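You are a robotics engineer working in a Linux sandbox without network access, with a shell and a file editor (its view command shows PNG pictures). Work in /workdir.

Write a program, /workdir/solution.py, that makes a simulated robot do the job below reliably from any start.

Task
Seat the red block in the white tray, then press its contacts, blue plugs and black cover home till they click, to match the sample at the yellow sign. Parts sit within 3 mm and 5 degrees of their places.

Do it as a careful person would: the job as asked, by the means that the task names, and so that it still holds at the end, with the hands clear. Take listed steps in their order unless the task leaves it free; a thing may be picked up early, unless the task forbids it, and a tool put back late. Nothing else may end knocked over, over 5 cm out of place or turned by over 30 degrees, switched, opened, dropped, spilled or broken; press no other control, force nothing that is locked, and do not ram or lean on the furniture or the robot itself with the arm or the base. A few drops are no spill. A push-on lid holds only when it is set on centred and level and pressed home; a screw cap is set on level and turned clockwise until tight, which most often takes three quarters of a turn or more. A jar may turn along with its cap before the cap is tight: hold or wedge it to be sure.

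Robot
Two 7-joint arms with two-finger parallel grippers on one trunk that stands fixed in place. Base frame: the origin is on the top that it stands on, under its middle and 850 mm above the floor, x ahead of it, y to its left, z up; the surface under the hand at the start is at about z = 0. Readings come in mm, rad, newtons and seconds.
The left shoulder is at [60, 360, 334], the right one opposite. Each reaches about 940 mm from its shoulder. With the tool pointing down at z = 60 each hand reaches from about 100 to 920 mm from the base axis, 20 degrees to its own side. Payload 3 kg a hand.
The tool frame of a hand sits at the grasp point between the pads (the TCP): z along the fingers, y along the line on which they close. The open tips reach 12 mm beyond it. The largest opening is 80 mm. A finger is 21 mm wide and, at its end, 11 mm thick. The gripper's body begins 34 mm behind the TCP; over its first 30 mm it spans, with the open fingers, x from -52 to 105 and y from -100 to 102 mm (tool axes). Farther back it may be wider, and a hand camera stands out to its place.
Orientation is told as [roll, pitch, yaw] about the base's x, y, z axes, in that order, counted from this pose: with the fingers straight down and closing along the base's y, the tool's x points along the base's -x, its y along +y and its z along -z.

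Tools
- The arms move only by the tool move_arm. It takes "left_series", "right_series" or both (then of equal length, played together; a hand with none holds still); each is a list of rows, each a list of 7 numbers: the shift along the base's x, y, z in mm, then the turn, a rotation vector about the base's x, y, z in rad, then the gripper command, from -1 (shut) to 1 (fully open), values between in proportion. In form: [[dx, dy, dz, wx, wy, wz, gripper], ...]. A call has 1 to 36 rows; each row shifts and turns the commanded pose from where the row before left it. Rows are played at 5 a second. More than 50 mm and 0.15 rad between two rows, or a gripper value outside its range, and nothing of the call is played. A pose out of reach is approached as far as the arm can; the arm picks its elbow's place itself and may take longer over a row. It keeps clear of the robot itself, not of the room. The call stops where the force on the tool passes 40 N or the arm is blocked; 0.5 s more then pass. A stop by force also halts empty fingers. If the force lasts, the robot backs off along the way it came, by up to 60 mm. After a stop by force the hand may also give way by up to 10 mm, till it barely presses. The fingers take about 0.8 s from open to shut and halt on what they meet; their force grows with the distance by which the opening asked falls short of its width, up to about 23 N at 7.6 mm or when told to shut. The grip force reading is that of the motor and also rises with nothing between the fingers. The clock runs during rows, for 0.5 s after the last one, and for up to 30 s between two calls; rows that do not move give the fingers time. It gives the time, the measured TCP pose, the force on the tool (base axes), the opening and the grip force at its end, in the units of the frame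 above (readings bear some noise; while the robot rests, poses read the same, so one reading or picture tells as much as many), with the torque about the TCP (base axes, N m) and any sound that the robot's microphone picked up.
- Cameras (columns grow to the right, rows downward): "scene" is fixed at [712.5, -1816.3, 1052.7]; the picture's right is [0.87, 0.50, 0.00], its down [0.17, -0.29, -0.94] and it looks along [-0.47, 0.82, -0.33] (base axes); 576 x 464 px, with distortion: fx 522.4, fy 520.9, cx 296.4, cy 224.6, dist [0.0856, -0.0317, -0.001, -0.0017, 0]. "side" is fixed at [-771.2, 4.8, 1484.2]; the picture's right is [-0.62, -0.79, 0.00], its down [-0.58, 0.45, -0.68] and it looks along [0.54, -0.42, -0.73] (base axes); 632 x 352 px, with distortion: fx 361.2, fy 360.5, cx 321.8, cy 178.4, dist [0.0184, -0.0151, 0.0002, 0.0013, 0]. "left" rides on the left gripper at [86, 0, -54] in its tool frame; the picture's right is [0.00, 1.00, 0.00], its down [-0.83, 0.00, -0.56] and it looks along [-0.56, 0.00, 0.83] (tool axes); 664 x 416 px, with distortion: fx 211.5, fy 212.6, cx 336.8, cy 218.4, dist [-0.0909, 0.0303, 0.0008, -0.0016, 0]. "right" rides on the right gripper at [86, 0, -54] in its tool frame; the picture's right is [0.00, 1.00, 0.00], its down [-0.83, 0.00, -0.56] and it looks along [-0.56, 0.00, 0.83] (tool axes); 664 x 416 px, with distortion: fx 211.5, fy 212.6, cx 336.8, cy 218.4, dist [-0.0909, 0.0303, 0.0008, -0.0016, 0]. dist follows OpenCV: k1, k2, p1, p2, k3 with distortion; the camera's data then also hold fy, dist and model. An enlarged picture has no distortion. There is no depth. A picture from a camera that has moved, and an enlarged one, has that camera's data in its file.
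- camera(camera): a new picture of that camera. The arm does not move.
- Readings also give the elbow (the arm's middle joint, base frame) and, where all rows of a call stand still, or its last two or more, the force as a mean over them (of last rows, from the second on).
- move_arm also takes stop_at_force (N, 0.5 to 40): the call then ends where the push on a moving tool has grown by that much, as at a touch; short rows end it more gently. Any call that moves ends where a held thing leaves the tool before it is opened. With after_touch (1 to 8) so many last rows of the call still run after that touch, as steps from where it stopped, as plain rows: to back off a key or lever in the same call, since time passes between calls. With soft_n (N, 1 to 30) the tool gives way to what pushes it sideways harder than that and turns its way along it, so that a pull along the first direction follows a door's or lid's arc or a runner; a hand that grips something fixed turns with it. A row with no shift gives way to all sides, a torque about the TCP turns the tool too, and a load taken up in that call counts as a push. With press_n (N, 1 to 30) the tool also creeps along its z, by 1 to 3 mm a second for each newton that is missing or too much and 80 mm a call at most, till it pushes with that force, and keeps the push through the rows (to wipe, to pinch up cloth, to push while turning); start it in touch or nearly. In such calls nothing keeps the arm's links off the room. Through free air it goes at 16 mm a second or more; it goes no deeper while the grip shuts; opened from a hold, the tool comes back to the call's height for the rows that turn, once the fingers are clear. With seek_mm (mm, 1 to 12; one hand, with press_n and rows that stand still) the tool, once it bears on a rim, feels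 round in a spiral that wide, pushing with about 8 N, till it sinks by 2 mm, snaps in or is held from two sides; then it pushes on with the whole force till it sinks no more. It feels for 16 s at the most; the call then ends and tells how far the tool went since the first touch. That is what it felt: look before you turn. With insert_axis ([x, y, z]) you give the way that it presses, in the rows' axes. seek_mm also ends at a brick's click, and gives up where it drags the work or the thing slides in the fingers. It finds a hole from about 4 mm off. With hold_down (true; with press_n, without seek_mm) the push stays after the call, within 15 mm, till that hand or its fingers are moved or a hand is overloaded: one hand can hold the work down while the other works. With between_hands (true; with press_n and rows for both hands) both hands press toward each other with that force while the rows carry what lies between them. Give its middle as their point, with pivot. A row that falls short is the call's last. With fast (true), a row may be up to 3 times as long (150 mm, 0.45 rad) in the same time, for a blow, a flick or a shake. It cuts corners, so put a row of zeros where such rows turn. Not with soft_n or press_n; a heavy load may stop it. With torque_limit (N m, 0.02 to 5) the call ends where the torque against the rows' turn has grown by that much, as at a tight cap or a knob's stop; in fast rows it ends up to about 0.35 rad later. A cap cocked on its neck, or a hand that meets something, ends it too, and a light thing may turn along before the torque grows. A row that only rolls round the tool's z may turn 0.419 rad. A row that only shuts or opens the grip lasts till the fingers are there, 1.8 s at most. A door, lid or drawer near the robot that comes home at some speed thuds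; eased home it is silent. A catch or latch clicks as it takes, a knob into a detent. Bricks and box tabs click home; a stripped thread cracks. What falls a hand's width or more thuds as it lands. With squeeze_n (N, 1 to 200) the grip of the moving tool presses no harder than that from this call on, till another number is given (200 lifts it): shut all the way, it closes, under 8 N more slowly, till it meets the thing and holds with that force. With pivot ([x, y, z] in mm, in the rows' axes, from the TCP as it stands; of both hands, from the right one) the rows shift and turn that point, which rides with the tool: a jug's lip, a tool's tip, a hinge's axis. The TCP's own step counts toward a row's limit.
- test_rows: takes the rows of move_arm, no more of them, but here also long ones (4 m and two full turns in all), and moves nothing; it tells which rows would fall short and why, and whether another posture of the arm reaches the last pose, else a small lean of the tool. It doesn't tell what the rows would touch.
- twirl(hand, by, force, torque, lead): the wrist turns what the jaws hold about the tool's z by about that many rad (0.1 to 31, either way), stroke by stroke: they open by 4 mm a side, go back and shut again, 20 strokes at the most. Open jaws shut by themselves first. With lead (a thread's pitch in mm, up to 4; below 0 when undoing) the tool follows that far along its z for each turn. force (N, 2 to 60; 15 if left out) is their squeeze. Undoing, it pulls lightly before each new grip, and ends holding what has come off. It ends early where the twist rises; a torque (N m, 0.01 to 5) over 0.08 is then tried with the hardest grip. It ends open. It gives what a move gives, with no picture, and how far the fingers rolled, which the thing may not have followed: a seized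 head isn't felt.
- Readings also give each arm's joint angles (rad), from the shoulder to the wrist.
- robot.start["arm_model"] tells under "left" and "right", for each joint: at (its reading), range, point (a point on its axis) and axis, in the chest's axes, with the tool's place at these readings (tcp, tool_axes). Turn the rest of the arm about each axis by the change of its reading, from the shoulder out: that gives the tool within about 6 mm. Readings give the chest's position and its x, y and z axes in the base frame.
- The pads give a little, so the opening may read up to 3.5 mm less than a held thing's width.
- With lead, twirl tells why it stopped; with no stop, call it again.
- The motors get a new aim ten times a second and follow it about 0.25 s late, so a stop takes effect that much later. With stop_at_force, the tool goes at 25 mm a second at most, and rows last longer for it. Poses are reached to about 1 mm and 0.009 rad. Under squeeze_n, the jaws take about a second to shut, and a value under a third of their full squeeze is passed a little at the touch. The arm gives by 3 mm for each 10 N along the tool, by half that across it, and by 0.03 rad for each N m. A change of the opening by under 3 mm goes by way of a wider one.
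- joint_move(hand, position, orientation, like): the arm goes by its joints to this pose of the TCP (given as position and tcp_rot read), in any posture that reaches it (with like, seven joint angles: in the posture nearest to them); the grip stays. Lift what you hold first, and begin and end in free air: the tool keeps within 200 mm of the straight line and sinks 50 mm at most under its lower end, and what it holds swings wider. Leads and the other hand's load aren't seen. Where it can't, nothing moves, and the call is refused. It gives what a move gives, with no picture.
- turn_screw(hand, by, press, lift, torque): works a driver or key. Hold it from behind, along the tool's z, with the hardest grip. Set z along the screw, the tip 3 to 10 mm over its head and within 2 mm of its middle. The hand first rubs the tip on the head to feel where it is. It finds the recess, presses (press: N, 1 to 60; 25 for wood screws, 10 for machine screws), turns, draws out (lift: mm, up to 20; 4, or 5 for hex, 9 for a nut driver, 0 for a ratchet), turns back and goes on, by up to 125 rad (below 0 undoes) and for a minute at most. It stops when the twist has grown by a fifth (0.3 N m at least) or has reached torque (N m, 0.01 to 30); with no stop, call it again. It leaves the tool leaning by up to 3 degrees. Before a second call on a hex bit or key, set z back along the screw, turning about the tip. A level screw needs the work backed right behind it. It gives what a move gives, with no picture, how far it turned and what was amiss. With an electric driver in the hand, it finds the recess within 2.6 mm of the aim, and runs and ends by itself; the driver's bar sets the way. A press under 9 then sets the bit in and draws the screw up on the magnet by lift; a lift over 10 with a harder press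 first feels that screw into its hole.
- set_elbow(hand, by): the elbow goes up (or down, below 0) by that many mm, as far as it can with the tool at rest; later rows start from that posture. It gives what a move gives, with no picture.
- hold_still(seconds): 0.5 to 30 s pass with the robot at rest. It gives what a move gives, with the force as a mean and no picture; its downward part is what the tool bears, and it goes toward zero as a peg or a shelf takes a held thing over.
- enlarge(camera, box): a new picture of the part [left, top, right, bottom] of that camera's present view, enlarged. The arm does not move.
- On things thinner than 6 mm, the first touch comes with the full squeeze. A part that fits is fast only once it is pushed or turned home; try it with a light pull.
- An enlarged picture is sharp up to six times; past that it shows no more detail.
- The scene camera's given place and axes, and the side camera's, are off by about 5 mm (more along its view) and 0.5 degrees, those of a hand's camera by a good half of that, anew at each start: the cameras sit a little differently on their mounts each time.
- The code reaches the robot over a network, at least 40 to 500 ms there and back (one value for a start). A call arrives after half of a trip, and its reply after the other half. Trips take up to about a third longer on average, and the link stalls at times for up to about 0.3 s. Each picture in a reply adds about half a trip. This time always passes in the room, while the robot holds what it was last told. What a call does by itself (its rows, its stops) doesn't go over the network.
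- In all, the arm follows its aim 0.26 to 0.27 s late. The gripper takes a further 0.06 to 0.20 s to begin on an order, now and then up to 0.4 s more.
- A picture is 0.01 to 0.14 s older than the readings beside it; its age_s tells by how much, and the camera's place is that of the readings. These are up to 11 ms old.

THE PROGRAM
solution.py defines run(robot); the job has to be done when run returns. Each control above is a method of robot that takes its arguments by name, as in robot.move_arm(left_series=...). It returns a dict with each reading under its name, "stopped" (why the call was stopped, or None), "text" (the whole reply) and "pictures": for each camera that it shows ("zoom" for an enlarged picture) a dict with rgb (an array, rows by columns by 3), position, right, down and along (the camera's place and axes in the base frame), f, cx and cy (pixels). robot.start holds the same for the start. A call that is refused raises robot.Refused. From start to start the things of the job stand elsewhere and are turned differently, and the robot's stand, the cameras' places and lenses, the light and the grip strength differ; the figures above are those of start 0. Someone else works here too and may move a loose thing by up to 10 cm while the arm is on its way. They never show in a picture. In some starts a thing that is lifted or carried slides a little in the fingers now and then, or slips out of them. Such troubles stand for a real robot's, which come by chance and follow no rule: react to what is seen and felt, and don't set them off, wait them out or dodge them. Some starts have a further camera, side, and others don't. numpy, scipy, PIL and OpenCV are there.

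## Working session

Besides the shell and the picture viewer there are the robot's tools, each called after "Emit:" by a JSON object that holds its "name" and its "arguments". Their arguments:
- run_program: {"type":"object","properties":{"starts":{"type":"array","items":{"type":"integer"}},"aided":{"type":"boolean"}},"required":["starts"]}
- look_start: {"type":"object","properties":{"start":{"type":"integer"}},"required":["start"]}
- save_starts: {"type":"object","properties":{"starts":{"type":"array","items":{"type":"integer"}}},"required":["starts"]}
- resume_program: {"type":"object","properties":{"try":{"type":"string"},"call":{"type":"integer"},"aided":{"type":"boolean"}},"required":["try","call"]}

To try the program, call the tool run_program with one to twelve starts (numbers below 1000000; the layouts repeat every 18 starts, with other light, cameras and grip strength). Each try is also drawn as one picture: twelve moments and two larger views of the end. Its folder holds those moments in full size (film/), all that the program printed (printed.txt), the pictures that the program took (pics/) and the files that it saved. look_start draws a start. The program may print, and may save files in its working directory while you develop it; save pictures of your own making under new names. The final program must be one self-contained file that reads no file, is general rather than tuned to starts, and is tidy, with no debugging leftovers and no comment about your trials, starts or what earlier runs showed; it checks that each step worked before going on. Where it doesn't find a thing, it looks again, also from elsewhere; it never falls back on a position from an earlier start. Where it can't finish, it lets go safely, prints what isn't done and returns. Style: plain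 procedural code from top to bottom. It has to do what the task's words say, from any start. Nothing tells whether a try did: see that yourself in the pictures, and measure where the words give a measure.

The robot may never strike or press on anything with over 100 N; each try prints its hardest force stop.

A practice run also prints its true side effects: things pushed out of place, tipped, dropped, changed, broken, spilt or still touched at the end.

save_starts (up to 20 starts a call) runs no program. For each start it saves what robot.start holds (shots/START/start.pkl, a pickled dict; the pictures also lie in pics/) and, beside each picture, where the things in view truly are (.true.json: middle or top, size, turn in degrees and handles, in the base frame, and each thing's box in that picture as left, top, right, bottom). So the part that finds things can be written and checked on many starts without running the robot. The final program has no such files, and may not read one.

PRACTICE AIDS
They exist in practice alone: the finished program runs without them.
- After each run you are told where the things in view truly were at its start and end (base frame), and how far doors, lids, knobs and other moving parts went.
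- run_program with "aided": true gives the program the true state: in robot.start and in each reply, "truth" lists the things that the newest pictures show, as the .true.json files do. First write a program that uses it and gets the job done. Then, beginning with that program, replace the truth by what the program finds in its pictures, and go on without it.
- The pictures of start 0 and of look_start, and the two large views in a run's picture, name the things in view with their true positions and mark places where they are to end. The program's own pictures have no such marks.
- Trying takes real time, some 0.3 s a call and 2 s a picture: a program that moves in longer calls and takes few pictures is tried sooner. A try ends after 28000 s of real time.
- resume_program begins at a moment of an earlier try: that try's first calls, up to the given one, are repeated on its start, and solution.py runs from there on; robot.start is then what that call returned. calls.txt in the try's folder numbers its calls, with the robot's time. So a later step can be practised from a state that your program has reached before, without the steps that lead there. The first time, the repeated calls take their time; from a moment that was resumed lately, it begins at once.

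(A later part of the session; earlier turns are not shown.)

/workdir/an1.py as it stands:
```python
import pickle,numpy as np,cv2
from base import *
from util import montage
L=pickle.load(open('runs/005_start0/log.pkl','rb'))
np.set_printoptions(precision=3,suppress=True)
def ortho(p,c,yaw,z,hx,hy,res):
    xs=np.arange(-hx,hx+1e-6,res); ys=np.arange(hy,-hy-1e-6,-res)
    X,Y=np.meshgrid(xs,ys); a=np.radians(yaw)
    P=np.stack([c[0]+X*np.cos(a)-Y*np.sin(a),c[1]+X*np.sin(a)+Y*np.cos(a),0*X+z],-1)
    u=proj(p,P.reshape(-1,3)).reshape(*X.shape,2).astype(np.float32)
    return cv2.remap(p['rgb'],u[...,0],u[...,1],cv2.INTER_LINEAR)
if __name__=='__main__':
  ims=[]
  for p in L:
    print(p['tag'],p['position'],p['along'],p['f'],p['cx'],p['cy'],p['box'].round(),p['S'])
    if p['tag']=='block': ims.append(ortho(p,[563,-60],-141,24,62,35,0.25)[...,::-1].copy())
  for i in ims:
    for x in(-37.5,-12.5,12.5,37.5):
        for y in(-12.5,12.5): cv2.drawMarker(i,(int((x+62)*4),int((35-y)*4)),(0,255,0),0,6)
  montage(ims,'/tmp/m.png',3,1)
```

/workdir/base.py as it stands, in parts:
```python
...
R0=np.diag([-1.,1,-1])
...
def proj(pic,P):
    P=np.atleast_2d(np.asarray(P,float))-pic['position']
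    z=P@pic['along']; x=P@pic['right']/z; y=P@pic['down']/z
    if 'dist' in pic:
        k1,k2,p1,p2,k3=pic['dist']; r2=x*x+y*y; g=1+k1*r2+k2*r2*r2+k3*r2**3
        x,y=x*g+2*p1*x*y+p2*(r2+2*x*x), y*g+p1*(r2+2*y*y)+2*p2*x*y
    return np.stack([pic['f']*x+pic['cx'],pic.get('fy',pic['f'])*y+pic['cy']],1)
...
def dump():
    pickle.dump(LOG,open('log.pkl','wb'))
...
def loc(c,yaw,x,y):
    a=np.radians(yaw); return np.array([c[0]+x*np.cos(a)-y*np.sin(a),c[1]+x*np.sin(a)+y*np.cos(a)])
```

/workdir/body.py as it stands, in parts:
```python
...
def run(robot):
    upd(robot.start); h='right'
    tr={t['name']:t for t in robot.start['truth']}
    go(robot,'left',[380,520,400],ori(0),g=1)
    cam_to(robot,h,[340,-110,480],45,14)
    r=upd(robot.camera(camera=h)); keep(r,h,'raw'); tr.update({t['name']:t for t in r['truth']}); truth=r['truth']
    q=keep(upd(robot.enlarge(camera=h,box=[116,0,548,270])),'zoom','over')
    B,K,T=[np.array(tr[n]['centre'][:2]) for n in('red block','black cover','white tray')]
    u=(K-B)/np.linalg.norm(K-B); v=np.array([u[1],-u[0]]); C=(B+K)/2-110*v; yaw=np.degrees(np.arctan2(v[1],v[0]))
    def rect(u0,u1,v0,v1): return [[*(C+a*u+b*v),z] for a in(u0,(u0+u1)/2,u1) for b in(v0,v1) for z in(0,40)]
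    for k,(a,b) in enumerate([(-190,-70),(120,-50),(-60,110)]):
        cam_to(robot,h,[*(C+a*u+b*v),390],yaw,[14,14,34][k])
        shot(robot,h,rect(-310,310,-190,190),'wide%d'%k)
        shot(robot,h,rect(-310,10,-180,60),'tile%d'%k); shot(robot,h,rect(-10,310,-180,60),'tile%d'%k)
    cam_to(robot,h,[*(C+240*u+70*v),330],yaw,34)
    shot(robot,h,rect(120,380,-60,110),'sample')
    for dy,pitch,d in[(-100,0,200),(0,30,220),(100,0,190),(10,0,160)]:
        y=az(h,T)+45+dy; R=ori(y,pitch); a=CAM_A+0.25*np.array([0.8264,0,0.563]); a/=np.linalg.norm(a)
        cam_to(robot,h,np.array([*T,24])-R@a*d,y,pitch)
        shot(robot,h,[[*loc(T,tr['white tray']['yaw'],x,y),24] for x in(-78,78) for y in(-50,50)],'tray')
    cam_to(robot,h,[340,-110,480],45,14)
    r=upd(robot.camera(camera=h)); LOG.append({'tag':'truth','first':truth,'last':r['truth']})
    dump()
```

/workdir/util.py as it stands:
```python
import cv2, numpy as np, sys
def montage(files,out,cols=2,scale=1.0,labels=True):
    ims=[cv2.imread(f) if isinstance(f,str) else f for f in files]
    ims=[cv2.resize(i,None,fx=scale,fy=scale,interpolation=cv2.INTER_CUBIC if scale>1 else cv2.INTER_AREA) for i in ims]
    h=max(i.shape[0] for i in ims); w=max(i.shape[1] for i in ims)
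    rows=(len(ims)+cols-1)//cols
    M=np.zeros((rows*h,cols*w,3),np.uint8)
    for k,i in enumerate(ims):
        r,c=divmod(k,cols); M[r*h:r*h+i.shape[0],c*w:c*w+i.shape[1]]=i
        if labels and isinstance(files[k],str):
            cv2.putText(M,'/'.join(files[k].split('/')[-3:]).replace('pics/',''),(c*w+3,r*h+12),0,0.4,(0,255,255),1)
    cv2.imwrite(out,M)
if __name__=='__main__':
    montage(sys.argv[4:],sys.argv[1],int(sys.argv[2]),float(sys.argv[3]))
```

View /tmp/m.png

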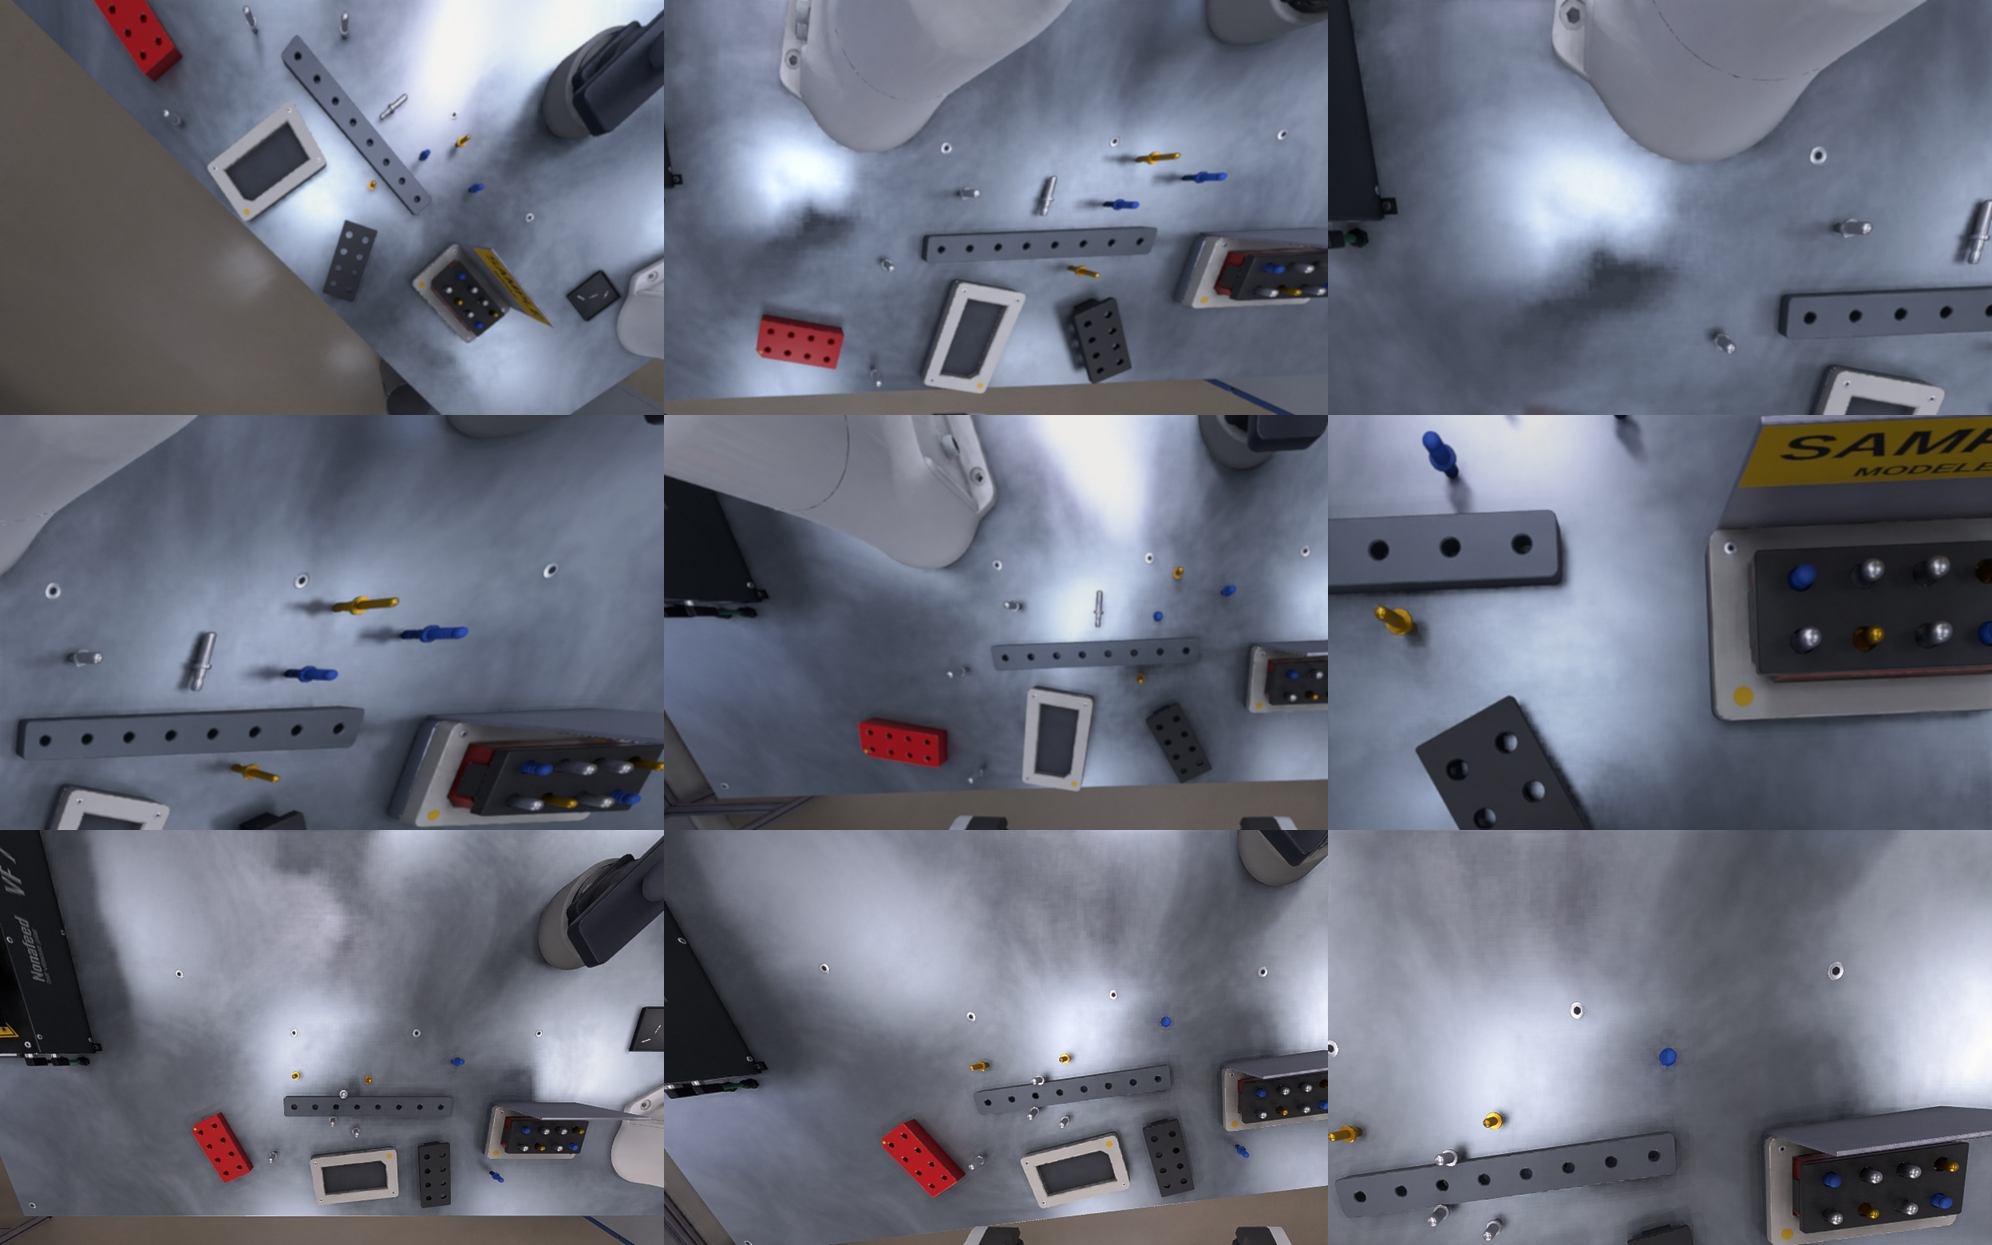

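```bash
cd /workdir; sed -i 's/C+240\*u+70\*v/C+260*u+70*v/; s/rect(120,380,-60,110)/rect(150,430,-60,110)/' body.py; cat base.py body.py > solution.py
```

```text
(no output)
```

Emit:
{"name": "run_program", "arguments": {"starts": [18,1,2,5,6,7,8,9,10,11,12,16], "aided": true}}

```text
start 18: the program ran to its end; ended at 36 s after 28 calls; force stops 0; side effects: none; picture: runs/008_start18/film.png
truly, at the start (base frame, mm): white tray middle [415.0, 71.0, 12.0], turned -27.0 degrees; red block middle [563.0, -60.0, 12.0], turned -141.0 degrees; silver contact middle [505.0, -178.0, 21.0], turned 174.0 degrees; silver contact middle [414.0, -81.0, 25.0], turned 135.0 degrees; silver contact middle [478.0, -161.0, 21.0], turned 143.0 degrees; silver contact middle [401.0, -129.0, 21.0], turned 100.0 degrees; black cover middle [306.0, 226.0, 10.0], turned -55.0 degrees; hopper lid middle [539.0, -470.0, 140.0], turned to -0.0 degrees (shut 0.0, open 112.0); contact rack middle [357.0, -25.0, 10.0], turned 135.0 degrees; backlight button middle [653.0, -455.0, 34.0], slid to -0.0 (shut 0.0, open 4.0)
truly, at the end (base frame, mm): white tray middle [415.0, 71.0, 12.0], turned -27.0 degrees; red block middle [563.0, -60.0, 12.0], turned -141.0 degrees; silver contact middle [505.0, -178.0, 21.0], turned 174.0 degrees; silver contact middle [414.0, -81.0, 25.0], turned 135.0 degrees; blue plug middle [207.0, 88.0, 19.0], turned 80.0 degrees; silver contact middle [478.0, -161.0, 21.0], turned 143.0 degrees; silver contact middle [401.0, -129.0, 21.0], turned 100.0 degrees; gold contact middle [254.0, 98.0, 21.0], turned -19.0 degrees; black cover middle [306.0, 226.0, 10.0], turned -55.0 degrees; contact rack middle [357.0, -25.0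, 10.0], turned 135.0 degrees
truly, parts that move: hopper lid turns from 0 (shut) to 112 (open) degrees: -0 at the start, -0 to -0 on the way, -0 at the end; backlight button slides from 0 (shut) to 4 (open) mm: -0 at the start, -0 to -0 on the way, -0 at the end

start 1: the program ran to its end; ended at 34 s after 28 calls; force stops 0; side effects: none; picture: runs/008_start1/film.png
truly, at the start (base frame, mm): white tray middle [491.0, -1.0, 12.0], turned 114.0 degrees; red block middle [571.0, -137.0, 12.0], turned -131.0 degrees; silver contact middle [436.0, -154.0, 21.0], turned -136.0 degrees; gold contact middle [388.0, 56.0, 21.0], turned -79.0 degrees; silver contact middle [283.0, -126.0, 21.0], turned 35.0 degrees; blue plug middle [264.0, 0.0, 19.0], turned -1.0 degrees; silver contact middle [379.0, -122.0, 21.0], turned 56.0 degrees; silver contact middle [310.0, -26.0, 21.0], turned 38.0 degrees; gold contact middle [331.0, 66.0, 21.0], turned -34.0 degrees; black cover middle [332.0, 140.0, 10.0], turned -135.0 degrees; hopper lid middle [539.0, -470.0, 140.0], turned to -0.0 degrees (shut 0.0, open 112.0); backlight button middle [653.0, -455.0, 34.0], slid to -0.0 (shut 0.0, open 4.0); contact rack middle [357.0, -25.0, 10.0], turned 135.0 degrees
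truly, at the end (base frame, mm): white tray middle [491.0, -1.0, 12.0], turned 114.0 degrees; red block middle [571.0, -137.0, 12.0], turned -131.0 degrees; silver contact middle [436.0, -154.0, 21.0], turned -136.0 degrees; gold contact middle [388.0, 56.0, 21.0], turned -79.0 degrees; silver contact middle [379.0, -122.0, 21.0], turned 56.0 degrees; silver contact middle [310.0, -26.0, 21.0], turned 38.0 degrees; gold contact middle [331.0, 66.0, 21.0], turned -34.0 degrees; black cover middle [332.0, 140.0, 10.0], turned -135.0 degrees; contact rack middle [357.0, -25.0, 10.0], turned 135.0 degrees
truly, parts that move: hopper lid turns from 0 (shut) to 112 (open) degrees: -0 at the start, -0 to -0 on the way, -0 at the end; backlight button slides from 0 (shut) to 4 (open) mm: -0 at the start, -0 to -0 on the way, -0 at the end
OFF [305.  34. 317.] 41 14 5 0 None [0.438, -0.108, 0.527, 2.176, 0.113, 1.295, 0.199]

start 2: the program ran to its end; ended at 42 s after 28 calls; force stops 0; side effects: none; picture: runs/008_start2/film.png
truly, at the start (base frame, mm): white tray middle [450.0, 45.0, 12.0], turned -54.0 degrees; red block middle [592.0, -177.0, 12.0], turned -95.0 degrees; silver contact middle [528.0, -90.0, 21.0], turned -160.0 degrees; gold contact middle [356.0, -89.0, 21.0], turned 135.0 degrees; silver contact middle [364.0, 23.0, 21.0], turned 28.0 degrees; blue plug middle [211.0, -24.0, 19.0], turned -158.0 degrees; blue plug middle [183.0, 77.0, 19.0], turned -86.0 degrees; silver contact middle [447.0, -168.0, 21.0], turned -50.0 degrees; silver contact middle [407.0, -145.0, 21.0], turned -12.0 degrees; gold contact middle [277.0, -85.0, 21.0], turned 133.0 degrees; black cover middle [336.0, 127.0, 10.0], turned -133.0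 degrees; hopper lid middle [539.0, -470.0, 140.0], turned to -0.0 degrees (shut 0.0, open 112.0); backlight button middle [653.0, -455.0, 34.0], slid to -0.0 (shut 0.0, open 4.0); contact rack middle [357.0, -25.0, 10.0], turned 135.0 degrees
truly, at the end (base frame, mm): white tray middle [450.0, 45.0, 12.0], turned -54.0 degrees; red block middle [592.0, -177.0, 12.0], turned -95.0 degrees; silver contact middle [528.0, -90.0, 21.0], turned -160.0 degrees; gold contact middle [356.0, -89.0, 21.0], turned 135.0 degrees; silver contact middle [364.0, 23.0, 21.0], turned 28.0 degrees; blue plug middle [211.0, -24.0, 19.0], turned -158.0 degrees; blue plug middle [183.0, 77.0, 19.0], turned -86.0 degrees; silver contact middle [447.0, -168.0, 21.0], turned -50.0 degrees; silver contact middle [407.0, -145.0, 21.0], turned -12.0 degrees; gold contact middle [277.0, -85.0, 21.0], turned 133.0 degrees; black cover middle [336.0, 127.0, 10.0], turned -133.0 degrees; contact rack middle [357.0, -25.0, 10.0], turned 135.0 degrees
truly, parts that move: hopper lid turns from 0 (shut) to 112 (open) degrees: -0 at the start, -0 to -0 on the way, -0 at the end; backlight button slides from 0 (shut) to 4 (open) mm: -0 at the start, -0 to -0 on the way, -0 at the end

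start 5: the program ran to its end; ended at 32 s after 28 calls; force stops 0; side effects: none; picture: runs/008_start5/film.png
truly, at the start (base frame, mm): white tray middle [465.0, 61.0, 12.0], turned 132.0 degrees; red block middle [574.0, -87.0, 12.0], turned 4.0 degrees; silver contact middle [358.0, -185.0, 21.0], turned 128.0 degrees; gold contact middle [392.0, 32.0, 21.0], turned -87.0 degrees; silver contact middle [438.0, -13.0, 21.0], turned -102.0 degrees; blue plug middle [254.0, -81.0, 19.0], turned -124.0 degrees; blue plug middle [177.0, -5.0, 19.0], turned 88.0 degrees; silver contact middle [300.0, -79.0, 21.0], turned 57.0 degrees; silver contact middle [377.0, -134.0, 21.0], turned -173.0 degrees; gold contact middle [357.0, 56.0, 21.0], turned -123.0 degrees; black cover middle [343.0, 138.0, 10.0], turned -124.0 degrees; hopper lid middle [539.0, -470.0, 140.0], turned to -0.0 degrees (shut 0.0, open 112.0); contact rack middle [357.0, -25.0, 10.0], turned 135.0 degrees; backlight button middle [653.0, -455.0, 34.0], slid to -0.0 (shut 0.0, open 4.0); straight pin middle [451.0, -572.0, 110.0], turned 21.0 degrees; straight pin middle [423.0, -571.0, 110.0], turned 73.0 degrees
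truly, at the end (base frame, mm): white tray middle [465.0, 61.0, 12.0], turned 132.0 degrees; red block middle [574.0, -87.0, 12.0], turned 4.0 degrees; silver contact middle [358.0, -185.0, 21.0], turned 128.0 degrees; gold contact middle [392.0, 32.0, 21.0], turned -87.0 degrees; silver contact middle [438.0, -13.0, 21.0], turned -102.0 degrees; blue plug middle [254.0, -81.0, 19.0], turned -124.0 degrees; blue plug middle [177.0, -5.0, 19.0], turned 88.0 degrees; silver contact middle [300.0, -79.0, 21.0], turned 57.0 degrees; silver contact middle [377.0, -134.0, 21.0], turned -173.0 degrees; gold contact middle [357.0, 56.0, 21.0], turned -123.0 degrees; black cover middle [343.0, 138.0, 10.0], turned -124.0 degrees; contact rack middle [357.0, -25.0, 10.0], turned 135.0 degrees
truly, parts that move: hopper lid turns from 0 (shut) to 112 (open) degrees: -0 at the start, -0 to -0 on the way, -0 at the end; backlight button slides from 0 (shut) to 4 (open) mm: -0 at the start, -0 to -0 on the way, -0 at the end

start 6: the program ran to its end; ended at 31 s after 28 calls; force stops 0; side effects: none; picture: runs/008_start6/film.png
truly, at the start (base frame, mm): white tray middle [434.0, 26.0, 12.0], turned 134.0 degrees; red block middle [558.0, -118.0, 12.0], turned -121.0 degrees; silver contact middle [432.0, -179.0, 21.0], turned -151.0 degrees; silver contact middle [244.0, -97.0, 21.0], turned 31.0 degrees; silver contact middle [356.0, -174.0, 21.0], turned 145.0 degrees; silver contact middle [516.0, -56.0, 21.0], turned -82.0 degrees; gold contact middle [334.0, -85.0, 21.0], turned 11.0 degrees; black cover middle [338.0, 121.0, 10.0], turned -125.0 degrees; hopper lid middle [539.0, -470.0, 140.0], turned to -0.0 degrees (shut 0.0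, open 112.0); backlight button middle [653.0, -455.0, 34.0], slid to -0.0 (shut 0.0, open 4.0); straight pin middle [451.0, -572.0, 110.0], turned 21.0 degrees; bent pin middle [419.0, -556.0, 110.0], turned 45.0 degrees; straight pin middle [439.0, -568.0, 110.0], turned 63.0 degrees; straight pin middle [430.0, -572.0, 110.0], turned 72.0 degrees; straight pin middle [423.0, -571.0, 110.0], turned 73.0 degrees; straight pin middle [415.0, -567.0, 110.0], turned 100.0 degrees
truly, at the end (base frame, mm): white tray middle [434.0, 26.0, 12.0], turned 134.0 degrees; red block middle [558.0, -118.0, 12.0], turned -121.0 degrees; silver contact middle [432.0, -179.0, 21.0], turned -151.0 degrees; silver contact middle [244.0, -97.0, 21.0], turned 31.0 degrees; blue plug middle [161.0, 106.0, 19.0], turned 15.0 degrees; silver contact middle [356.0, -174.0, 21.0], turned 145.0 degrees; silver contact middle [516.0, -56.0, 21.0], turned -82.0 degrees; gold contact middle [334.0, -85.0, 21.0], turned 11.0 degrees; black cover middle [338.0, 121.0, 10.0], turned -125.0 degrees; contact rack middle [357.0, -25.0, 10.0], turned 135.0 degrees
truly, parts that move: hopper lid turns from 0 (shut) to 112 (open) degrees: -0 at the start, -0 to -0 on the way, -0 at the end; backlight button slides from 0 (shut) to 4 (open) mm: -0 at the start, -0 to -0 on the way, -0 at the end

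start 7: the program ran to its end; ended at 39 s after 28 calls; force stops 0; side effects: none; picture: runs/008_start7/film.png
truly, at the start (base frame, mm): white tray middle [524.0, -23.0, 12.0], turned 122.0 degrees; red block middle [635.0, -147.0, 12.0], turned 13.0 degrees; silver contact middle [459.0, -191.0, 21.0], turned -90.0 degrees; gold contact middle [441.0, -60.0, 21.0], turned -73.0 degrees; silver contact middle [483.0, -95.0, 21.0], turned 18.0 degrees; blue plug middle [232.0, 10.0, 19.0], turned 96.0 degrees; blue plug middle [378.0, 50.0, 19.0], turned -143.0 degrees; silver contact middle [406.0, -139.0, 21.0], turned 75.0 degrees; silver contact middle [284.0, -91.0, 21.0], turned -110.0 degrees; gold contact middle [328.0, -57.0, 21.0], turned 160.0 degrees; black cover middle [355.0, 130.0, 10.0], turned 75.0 degrees; hopper lid middle [574.0, -505.0, 140.0], turned to -0.0 degrees (shut 0.0, open 112.0); contact rack middle [392.0, -60.0, 10.0], turned 135.0 degrees; backlight button middle [688.0, -490.0, 34.0], slid to -0.0 (shut 0.0, open 4.0)
truly, at the end (base frame, mm): white tray middle [524.0, -23.0, 12.0], turned 122.0 degrees; red block middle [635.0, -147.0, 12.0], turned 13.0 degrees; silver contact middle [459.0, -191.0, 21.0], turned -90.0 degrees; gold contact middle [441.0, -60.0, 21.0], turned -73.0 degrees; silver contact middle [483.0, -95.0, 21.0], turned 18.0 degrees; blue plug middle [232.0, 10.0, 19.0], turned 96.0 degrees; blue plug middle [378.0, 50.0, 19.0], turned -143.0 degrees; silver contact middle [406.0, -139.0, 21.0], turned 75.0 degrees; gold contact middle [328.0, -57.0, 21.0], turned 160.0 degrees; black cover middle [355.0, 130.0, 10.0], turned 75.0 degrees; contact rack middle [392.0,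 -60.0, 10.0], turned 135.0 degrees
truly, parts that move: hopper lid turns from 0 (shut) to 112 (open) degrees: -0 at the start, -0 to -0 on the way, -0 at the end; backlight button slides from 0 (shut) to 4 (open) mm: -0 at the start, -0 to -0 on the way, -0 at the end
OFF [390. -60. 407.] 45 14 5 0 None [0.29, -0.232, 0.419, 2.07, 0.068, 1.525, -0.112]

start 8: the program ran to its end; ended at 34 s after 28 calls; force stops 0; side effects: none; picture: runs/008_start8/film.png
truly, at the start (base frame, mm): white tray middle [499.0, 71.0, 12.0], turned 135.0 degrees; red block middle [594.0, -57.0, 12.0], turned -81.0 degrees; silver contact middle [539.0, -159.0, 21.0], turned 14.0 degrees; gold contact middle [330.0, -106.0, 21.0], turned 122.0 degrees; silver contact middle [463.0, -120.0, 21.0], turned -15.0 degrees; blue plug middle [386.0, 120.0, 19.0], turned -151.0 degrees; blue plug middle [324.0, -16.0, 19.0], turned -74.0 degrees; silver contact middle [449.0, 22.0, 21.0], turned 10.0 degrees; silver contact middle [548.0, -118.0, 21.0], turned -48.0 degrees; gold contact middle [355.0, 100.0, 21.0], turned -110.0 degrees; black cover middle [350.0, 222.0, 10.0], turned 123.0 degrees; hopper lid middle [574.0, -434.0, 140.0], turned to -0.0 degrees (shut 0.0, open 112.0); backlight button middle [688.0, -420.0, 34.0], slid to -0.0 (shut 0.0, open 4.0); contact rack middle [392.0, 11.0, 10.0], turned 135.0 degrees
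truly, at the end (base frame, mm): white tray middle [499.0, 71.0, 12.0], turned 135.0 degrees; red block middle [594.0, -57.0, 12.0], turned -81.0 degrees; silver contact middle [539.0, -159.0, 21.0], turned 14.0 degrees; gold contact middle [330.0, -106.0, 21.0], turned 122.0 degrees; silver contact middle [463.0, -120.0, 21.0], turned -15.0 degrees; blue plug middle [386.0, 120.0, 19.0], turned -151.0 degrees; blue plug middle [324.0, -16.0, 19.0], turned -74.0 degrees; silver contact middle [449.0, 22.0, 21.0], turned 10.0 degrees; silver contact middle [548.0, -118.0, 21.0], turned -48.0 degrees; gold contact middle [355.0, 100.0, 21.0], turned -110.0 degrees; black cover middle [350.0, 222.0, 10.0], turned 123.0 degrees; contact rack middle [392.0, 11.0, 10.0], turned 135.0 degrees
truly, parts that move: hopper lid turns from 0 (shut) to 112 (open) degrees: -0 at the start, -0 to -0 on the way, -0 at the end; backlight button slides from 0 (shut) to 4 (open) mm: -0 at the start, -0 to -0 on the way, -0 at the end
OFF [302. 279. 237.] 41 34 10 0 None [1.007, 1.155, 0.389, 0.483, -0.072, 2.061, 0.532]

start 9: the program ran to its end; ended at 42 s after 28 calls; force stops 0; side effects: none; picture: runs/008_start9/film.png
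truly, at the start (base frame, mm): white tray middle [469.0, 75.0, 12.0], turned 146.0 degrees; red block middle [571.0, -37.0, 12.0], turned -136.0 degrees; silver contact middle [408.0, -139.0, 21.0], turned -84.0 degrees; gold contact middle [382.0, -67.0, 21.0], turned 33.0 degrees; silver contact middle [452.0, -119.0, 21.0], turned 159.0 degrees; blue plug middle [257.0, 38.0, 19.0], turned 78.0 degrees; silver contact middle [406.0, -93.0, 21.0], turned 111.0 degrees; silver contact middle [330.0, -94.0, 21.0], turned 50.0 degrees; black cover middle [383.0, 217.0, 10.0], turned -46.0 degrees; hopper lid middle [574.0, -434.0, 140.0], turned to -0.0 degrees (shut 0.0, open 112.0); backlight button middle [688.0, -420.0, 34.0], slid to -0.0 (shut 0.0, open 4.0); straight pin middle [486.0, -536.0, 110.0], turned 21.0 degrees; straight pin middle [474.0, -532.0, 110.0], turned 63.0 degrees; bent pin middle [455.0, -521.0, 110.0], turned 45.0 degrees; straight pin middle [466.0, -536.0, 110.0], turned 72.0 degrees; straight pin middle [458.0, -536.0, 110.0], turned 73.0 degrees
truly, at the end (base frame, mm): white tray middle [469.0, 75.0, 12.0], turned 146.0 degrees; red block middle [571.0, -37.0, 12.0], turned -136.0 degrees; silver contact middle [408.0, -139.0, 21.0], turned -84.0 degrees; gold contact middle [382.0, -67.0, 21.0], turned 33.0 degrees; silver contact middle [452.0, -119.0, 21.0], turned 159.0 degrees; blue plug middle [257.0, 38.0, 19.0], turned 78.0 degrees; blue plug middle [275.0, 69.0, 19.0], turned -30.0 degrees; silver contact middle [406.0, -93.0, 21.0], turned 111.0 degrees; silver contact middle [330.0, -94.0, 21.0], turned 50.0 degrees; gold contact middle [347.0, 123.0, 21.0], turned -62.0 degrees; black cover middle [383.0, 217.0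, 10.0], turned -46.0 degrees; contact rack middle [392.0, 11.0, 10.0], turned 135.0 degrees
truly, parts that move: hopper lid turns from 0 (shut) to 112 (open) degrees: -0 at the start, -0 to -0 on the way, -0 at the end; backlight button slides from 0 (shut) to 4 (open) mm: -0 at the start, -0 to -0 on the way, -0 at the end
OFF [323. 300. 237.] 37 34 106 0 None [0.902, 1.189, 0.337, 0.367, -0.056, 2.147, 0.463]

start 10: the program ran to its end; ended at 31 s after 28 calls; force stops 0; side effects: none; picture: runs/008_start10/film.png
truly, at the start (base frame, mm): white tray middle [486.0, 23.0, 12.0], turned -143.0 degrees; red block middle [578.0, -119.0, 12.0], turned 100.0 degrees; silver contact middle [425.0, -163.0, 21.0], turned 67.0 degrees; gold contact middle [346.0, -13.0, 25.0], turned 135.0 degrees; silver contact middle [414.0, -81.0, 25.0], turned 135.0 degrees; blue plug middle [213.0, 66.0, 19.0], turned -165.0 degrees; blue plug middle [407.0, 55.0, 19.0], turned 84.0 degrees; silver contact middle [328.0, -112.0, 21.0], turned 160.0 degrees; silver contact middle [308.0, -50.0, 21.0], turned 41.0 degrees; gold contact middle [435.0, 79.0, 21.0], turned -137.0 degrees; black cover middle [363.0, 144.0, 10.0], turned -126.0 degrees; hopper lid middle [539.0, -470.0, 140.0], turned to -0.0 degrees (shut 0.0, open 112.0); contact rack middle [357.0, -25.0, 10.0], turned 135.0 degrees; backlight button middle [653.0, -455.0, 34.0], slid to -0.0 (shut 0.0, open 4.0); straight pin middle [434.0, -581.0, 110.0], turned -177.0 degrees; straight pin middle [434.0, -584.0, 110.0], turned -180.0 degrees
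truly, at the end (base frame, mm): white tray middle [486.0, 23.0, 12.0], turned -143.0 degrees; red block middle [578.0, -119.0, 12.0], turned 100.0 degrees; silver contact middle [425.0, -163.0, 21.0], turned 67.0 degrees; gold contact middle [346.0, -13.0, 25.0], turned 135.0 degrees; silver contact middle [414.0, -81.0, 25.0], turned 135.0 degrees; blue plug middle [213.0, 66.0, 19.0], turned -165.0 degrees; blue plug middle [407.0, 55.0, 19.0], turned 84.0 degrees; silver contact middle [328.0, -112.0, 21.0], turned 160.0 degrees; silver contact middle [308.0, -50.0, 21.0], turned 41.0 degrees; gold contact middle [435.0, 79.0, 21.0], turned -137.0 degrees; black cover middle [363.0, 144.0, 10.0], turned -126.0 degrees; contact rack middle [357.0, -25.0, 10.0], turned 135.0 degrees
truly, parts that move: hopper lid turns from 0 (shut) to 112 (open) degrees: -0 at the start, -0 to -0 on the way, -0 at the end; backlight button slides from 0 (shut) to 4 (open) mm: -0 at the start, -0 to -0 on the way, -0 at the end

start 11: the program ran to its end; ended at 41 s after 28 calls; force stops 0; side effects: none; picture: runs/008_start11/film.png
truly, at the start (base frame, mm): white tray middle [432.0, 63.0, 12.0], turned -64.0 degrees; red block middle [575.0, -137.0, 12.0], turned -102.0 degrees; silver contact middle [507.0, -75.0, 21.0], turned -33.0 degrees; blue plug middle [339.0, 40.0, 19.0], turned -127.0 degrees; blue plug middle [299.0, 198.0, 19.0], turned 34.0 degrees; silver contact middle [391.0, -59.0, 25.0], turned 135.0 degrees; silver contact middle [532.0, -5.0, 21.0], turned -55.0 degrees; black cover middle [345.0, 148.0, 10.0], turned -136.0 degrees; hopper lid middle [539.0, -470.0, 140.0], turned to -0.0 degrees (shut 0.0, open 112.0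); contact rack middle [357.0, -25.0, 10.0], turned 135.0 degrees
truly, at the end (base frame, mm): white tray middle [432.0, 63.0, 12.0], turned -64.0 degrees; red block middle [575.0, -137.0, 12.0], turned -102.0 degrees; silver contact middle [507.0, -75.0, 21.0], turned -33.0 degrees; blue plug middle [339.0, 40.0, 19.0], turned -127.0 degrees; blue plug middle [299.0, 198.0, 19.0], turned 34.0 degrees; silver contact middle [391.0, -59.0, 25.0], turned 135.0 degrees; silver contact middle [532.0, -5.0, 21.0], turned -55.0 degrees; black cover middle [345.0, 148.0, 10.0], turned -136.0 degrees; contact rack middle [357.0, -25.0, 10.0], turned 135.0 degrees
truly, parts that move: hopper lid turns from 0 (shut) to 112 (open) degrees: -0 at the start, -0 to -0 on the way, -0 at the end

start 12: the program ran to its end; ended at 34 s after 28 calls; force stops 0; side effects: none; picture: runs/008_start12/film.png
truly, at the start (base frame, mm): white tray middle [467.0, 36.0, 12.0], turned 139.0 degrees; red block middle [542.0, -104.0, 12.0], turned -125.0 degrees; silver contact middle [383.0, -191.0, 21.0], turned 150.0 degrees; silver contact middle [437.0, -36.0, 21.0], turned 76.0 degrees; silver contact middle [463.0, -64.0, 21.0], turned -175.0 degrees; silver contact middle [346.0, -102.0, 21.0], turned -75.0 degrees; black cover middle [337.0, 160.0, 10.0], turned -166.0 degrees; hopper lid middle [539.0, -470.0, 140.0], turned to -0.0 degrees (shut 0.0, open 112.0); backlight button middle [653.0, -455.0, 34.0], slid to -0.0 (shut 0.0, open 4.0); contact rack middle [357.0, -25.0, 10.0], turned 135.0 degrees; bent pin middle [419.0, -556.0, 110.0], turned 45.0 degrees; straight pin middle [451.0, -572.0, 110.0], turned 21.0 degrees; straight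 pin middle [439.0, -568.0, 110.0], turned 63.0 degrees; straight pin middle [430.0, -572.0, 110.0], turned 72.0 degrees; straight pin middle [415.0, -567.0, 110.0], turned 100.0 degrees; straight pin middle [423.0, -571.0, 110.0], turned 73.0 degrees
truly, at the end (base frame, mm): white tray middle [467.0, 36.0, 12.0], turned 139.0 degrees; red block middle [542.0, -104.0, 12.0], turned -125.0 degrees; silver contact middle [383.0, -191.0, 21.0], turned 150.0 degrees; silver contact middle [437.0, -36.0, 21.0], turned 76.0 degrees; blue plug middle [186.0, 105.0, 19.0], turned -72.0 degrees; silver contact middle [463.0, -64.0, 21.0], turned -175.0 degrees; silver contact middle [346.0, -102.0, 21.0], turned -75.0 degrees; black cover middle [337.0, 160.0, 10.0], turned -166.0 degrees; contact rack middle [357.0, -25.0, 10.0], turned 135.0 degrees
truly, parts that move: hopper lid turns from 0 (shut) to 112 (open) degrees: -0 at the start, -0 to -0 on the way, -0 at the end; backlight button slides from 0 (shut) to 4 (open) mm: -0 at the start, -0 to -0 on the way, -0 at the end

start 16: the program ran to its end; ended at 37 s after 28 calls; force stops 0; side effects: none; picture: runs/008_start16/film.png
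truly, at the start (base frame, mm): white tray middle [483.0, 66.0, 12.0], turned 50.0 degrees; red block middle [599.0, -35.0, 12.0], turned -157.0 degrees; silver contact middle [508.0, -125.0, 21.0], turned 49.0 degrees; silver contact middle [435.0, -89.0, 21.0], turned 163.0 degrees; blue plug middle [414.0, 105.0, 19.0], turned 21.0 degrees; silver contact middle [525.0, -3.0, 21.0], turned 51.0 degrees; silver contact middle [372.0, -28.0, 21.0], turned -1.0 degrees; gold contact middle [461.0, 164.0, 21.0], turned 15.0 degrees; black cover middle [341.0, 226.0, 10.0], turned -49.0 degrees; hopper lid middle [574.0, -434.0, 140.0], turned to -0.0 degrees (shut 0.0, open 112.0); backlight button middle [688.0, -420.0, 34.0], slid to -0.0 (shut 0.0, open 4.0); contact rack middle [392.0, 11.0, 10.0], turned 135.0 degrees; bent pin middle [455.0, -521.0, 110.0], turned 45.0 degrees; straight pin middle [486.0, -536.0, 110.0], turned 21.0 degrees; straight pin middle [474.0, -532.0, 110.0], turned 63.0 degrees; straight pin middle [466.0, -536.0, 110.0], turned 72.0 degrees
truly, at the end (base frame, mm): white tray middle [483.0, 66.0, 12.0], turned 50.0 degrees; red block middle [599.0, -35.0, 12.0], turned -157.0 degrees; silver contact middle [508.0, -125.0, 21.0], turned 49.0 degrees; gold contact middle [381.0, 22.0, 25.0], turned 135.0 degrees; silver contact middle [435.0, -89.0, 21.0], turned 163.0 degrees; blue plug middle [414.0, 105.0, 19.0], turned 21.0 degrees; blue plug middle [301.0, 75.0, 23.0], turned 111.0 degrees; silver contact middle [525.0, -3.0, 21.0], turned 51.0 degrees; silver contact middle [372.0, -28.0, 21.0], turned -1.0 degrees; gold contact middle [461.0, 164.0, 21.0], turned 15.0 degrees; black cover middle [341.0, 226.0, 10.0],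 turned -49.0 degrees; contact rack middle [392.0, 11.0, 10.0], turned 135.0 degrees
truly, parts that move: hopper lid turns from 0 (shut) to 112 (open) degrees: -0 at the start, -0 to -0 on the way, -0 at the end; backlight button slides from 0 (shut) to 4 (open) mm: -0 at the start, -0 to -0 on the way, -0 at the end
OFF [322. 118. 317.] 45 14 5 0 None [0.618, 0.147, 0.457, 1.899, 0.007, 1.346, 0.295]
OFF [288. 281. 237.] 45 34 25 0 None [1.038, 1.14, 0.295, 0.487, -0.019, 2.084, 0.456]
```

```bash
cd /workdir; ls runs | tr '\n' ' '
```

```text
002_start0 003_start0 004_start0 005_start0 006_start0 007_start13 007_start15 007_start3 007_start4 008_start1 008_start10 008_start11 008_start12 008_start16 008_start18 008_start2 008_start5 008_start6 008_start7 008_start8 008_start9 
```

```bash
cd /workdir; cat > data.py <<'E'
import pickle,glob,json,numpy as np
def runs():
    return {int(d.split('start')[1]):d for d in glob.glob('runs/00[78]_start*')}
def load(s):
    L=pickle.load(open(runs()[s]+'/log.pkl','rb'))
    tr={}
    lists=[L[-1]['first'],L[-1]['last']]+[p['S'].get('truth',[]) for p in L[:-1]]+[json.load(open(f))['things'] for f in glob.glob(f'shots/{s%18}/pics/*.true.json')]
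    for l in lists:
        for t in l: tr[(t['name'],tuple(t['centre']))]=t
    return L[:-1],list(tr.values())
E
cat > an3.py <<'E'
from data import *
from an1 import ortho,proj,Rot,cv2,montage,loc,R0
from scipy.optimize import least_squares
def fix(p,x):
    Rc=np.stack([p['right'],p['down'],p['along']],1); q=dict(p)
    q['position']=p['position']+Rc@x[:3]; Rn=Rc@Rot.from_rotvec(x[3:6]/1000).as_matrix()
    q['right'],q['down'],q['along']=Rn.T; return q
def spot(p,c,kind,rad,search):
    res=0.15; im=ortho(p,c,0,24,search+rad*2,search+rad*2,res).astype(np.float32)
    v=(im[...,0]+im[...,1])/2-im[...,2] if kind=='y' else -im.mean(2)
    k=int(rad*1.8/res); Y,X=np.mgrid[-k:k+1,-k:k+1]*res; r=np.hypot(X,Y)
    t=np.clip((rad-r)/0.5+0.5,0,1).astype(np.float32); m=r<rad*1.6; t=((t-t[m].mean())*m).astype(np.float32)
    sc=cv2.filter2D(v,-1,t); e=int(rad*2/res); sc[:e]=sc[-e:]=-1e9; sc[:,:e]=sc[:,-e:]=-1e9
    i,j=np.unravel_index(sc.argmax(),sc.shape)
    f=lambda a,b,c:0.5*(a-c)/(a-2*b+c)
    h=search+rad*2
    return np.array([c[0]-h+(j+f(*sc[i,j-1:j+2]))*res,c[1]+h-(i+f(*sc[i-1:i+2,j]))*res,24])
F=np.array([[-58,-32],[-61,33],[61,33],[61,-33.]])
def calib(s):
    L,tr=load(s); T=[t for t in tr if t['name']=='white tray'][0]; obs=[]
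    for p in L:
        if p['tag']!='tray': continue
        d=spot(p,loc(T['centre'],T['yaw'],*F[0]),'y',4.5,12); off=d[:2]-loc(T['centre'],T['yaw'],*F[0])
        obs.append((p,proj(p,[d]+[spot(p,loc(T['centre'],T['yaw'],*f)+off,'k',1.4,3) for f in F[1:]])))
    def res(x):
        o=[]; P=np.c_[[loc(x[6:8],x[8],*f) for f in [x[10:12],F[1]*x[13:15],F[2]*x[13:15],F[3]*x[13:15]]],[x[9]]+[x[9]+x[12]]*3]
        for p,u in obs:
            q=fix(p,x); o+=list(((proj(q,P)-u)*((P-q['position'])@q['along'])[:,None]/q['f']).ravel())
        return np.r_[o,x[:3]/3*.1,x[3:6]/5*.1,(x[9]-24)/.3*.1]
    r=least_squares(res,np.r_[np.zeros(6),T['centre'][:2],T['yaw'],24,F[0],0,1,1],loss='soft_l1',f_scale=0.2)
    return r,T,L,tr
if __name__=='__main__':
  C={}
  for s in sorted(runs()):
    r,T,L,tr=calib(s); x=r.x; C[s]=x[:6]
    m=np.mean([p['tcp'][1].T@(p['position']-p['tcp'][0]) for p in L if 'tcp' in p],0); sd=np.std([p['tcp'][1].T@(p['position']-p['tcp'][0]) for p in L if 'tcp' in p],0)
    print(s,x[:6].round(1),(x[6:9]-[*T['centre'][:2],T['yaw']]).round(1),x[9:13].round(2),(x[13:]*[61,33]).round(2),r.fun[:32].std().round(2),m.round(1),sd.round(1),len([t for t in tr if t['name'].split()[-1] in('contact','plug')]))
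  pickle.dump(C,open('cal.pkl','wb'))
E
python3 an3.py
```

```text
1 [ 0.1 -0.3  1.6 -2.3  3.1 -8.9] [-0.   0.5  1. ] [ 23.99 -56.11 -30.06   0.02] [58.67 32.11] 0.97 [ 86.5   0.5 -53.8] [0.2 0.4 0.2] 8
2 [ 1.5 -1.5 -6.2 -0.1  3.6 -0.4] [ 0.4 -0.8 -0.1] [ 24.03 -58.33 -32.1    0.27] [61.34 33.2 ] 0.07 [ 85.9  -0.5 -54. ] [0.3 0.5 0.3] 8
3 [-1.3  2.5 -4.1  4.1 -8.2  9.1] [-0.4  0.3 -0.3] [ 24.67 -57.99 -31.97   0.38] [60.93 32.97] 0.08 [ 86.5   0.1 -54. ] [0.3 0.5 0.4] 8
4 [-0.  -1.8  0.5  0.5 10.5 -5.8] [ 0.9 -0.7  1. ] [ 23.09 -58.61 -32.23   0.23] [61.56 33.32] 0.09 [ 85.8   0.  -54.3] [0.3 0.4 0.4] 8
5 [-0.9 -0.   4.3  2.8  4.2  2.4] [0.1 0.6 0.1] [ 23.94 -58.02 -32.04  -0.26] [61.16 33.07] 0.12 [ 86.    0.5 -53.9] [0.3 0.4 0.1] 8
6 [-0.3  1.7 -2.2  2.8  1.3  1.6] [ 0.6  0.1 -0.2] [ 23.84 -57.64 -31.8   -0.03] [60.64 32.83] 0.09 [ 86.3  -0.5 -54.1] [0.3 0.4 0.1] 8
7 [-2.6 -0.4  5.5 -2.   0.5 -0.1] [ 0.  -0.1  0.2] [ 23.8  -57.95 -32.07  -0.08] [61.08 32.97] 0.16 [ 86.5   0.1 -53.5] [0.2 0.3 0.2] 8
8 [ 1.3  4.  -0.3 -2.1 -1.6  2.2] [-0.3  0.7 -0.7] [ 23.8  -57.73 -31.83   0.07] [60.7  32.88] 0.12 [ 86.1   0.1 -53.8] [0.4 0.5 0.3] 8
9 [0.2 3.4 0.1 0.1 0.5 3.5] [-1.2  0.3 -0.1] [ 23.99 -57.89 -31.94   0.27] [60.87 32.96] 0.09 [ 86.2   0.4 -53.8] [0.3 0.4 0.5] 8
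10 [ 4.3  1.5  2.4  0.5 -2.3  8.2] [-0.1 -0.1 -0.6] [ 23.67 -58.33 -32.18   0.09] [61.38 33.19] 0.05 [ 85.9   0.6 -53.9] [0.3 0.4 0.4] 8
11 [ 0.5 -1.7 -2.8  1.3  0.8 -2.2] [0.3 0.5 0. ] [ 24.14 -57.55 -31.73   0.21] [60.55 32.77] 0.04 [ 85.7   0.5 -54.1] [0.2 0.5 0.2] 8
12 [ 1.8  2.2 -0.   5.8 -8.7 13.4] [ 0.4  0.3 -0.8] [ 23.72 -58.56 -32.41   0.2 ] [61.64 33.34] 0.12 [ 85.6  -0.  -54.1] [0.4 0.3 0.3] 8
13 [-0.2 -1.7 -5.1 -2.5  4.  -0.2] [-0.6 -0.1 -0.2] [ 24.34 -57.83 -31.9    0.26] [60.81 32.91] 0.07 [ 86.4   0.2 -53.7] [0.4 0.3 0.3] 8
15 [  0.3  -1.9  -2.2  -6.2  -1.1 -14.6] [-0.7 -0.5  0.7] [ 23.31 -57.39 -31.24   0.15] [59.86 32.45] 1.34 [ 86.3  -0.4 -53.9] [0.2 0.3 0.3] 8
16 [ 1.3  1.1 -0.8  6.4 -3.2  0.4] [-0.4  0.6  0.1] [ 24.24 -58.32 -32.19   0.29] [61.3  33.15] 0.13 [ 86.5   0.3 -53.8] [0.4 0.4 0.1] 8
18 [ 1.3  0.5  2.9 -2.9  2.9  0.5] [-0.5 -0.1 -0. ] [ 23.96 -58.02 -31.97   0.16] [61.06 33.07] 0.06 [ 86.5   0.2 -53.7] [0.4 0.6 0.1] 8
```

```bash
cd /workdir; cat > an4.py <<'E'
from an3 import *
C=pickle.load(open('cal.pkl','rb'))
ims=[]
for s in (18,2,5,6,7,10,11,12):
    L,tr=load(s); p=fix([p for p in L if p['tag']=='sample'][0],C[s])
    rk=[t for t in tr if t['name']=='contact rack'][0]
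    d=spot(p,loc(rk['centre'],135,190,-40),'y',4.5,40)
    print(s,Rot.from_euler('z',-135,degrees=True).apply(d-rk['centre']).round(1),p['position'].round())
    ims.append(p['rgb'][...,::-1].copy())
montage(ims[:6],'/tmp/m.png',3,1)
E
python3 an4.py
```

```text
18 [207.2 -71.6  14. ] [228. 250. 325.]
2 [206.3 -72.2  14. ] [263. 150. 336.]
5 [207.6 -72.9  14. ] [244. 177. 325.]
6 [206.7 -71.8  14. ] [246. 165. 332.]
7 [207.2 -72.1  14. ] [281. 147. 323.]
10 [206.9 -72.5  14. ] [271. 194. 325.]
11 [207.3 -72.7  14. ] [264. 183. 333.]
12 [205.4 -72.1  14. ] [252. 213. 329.]
```

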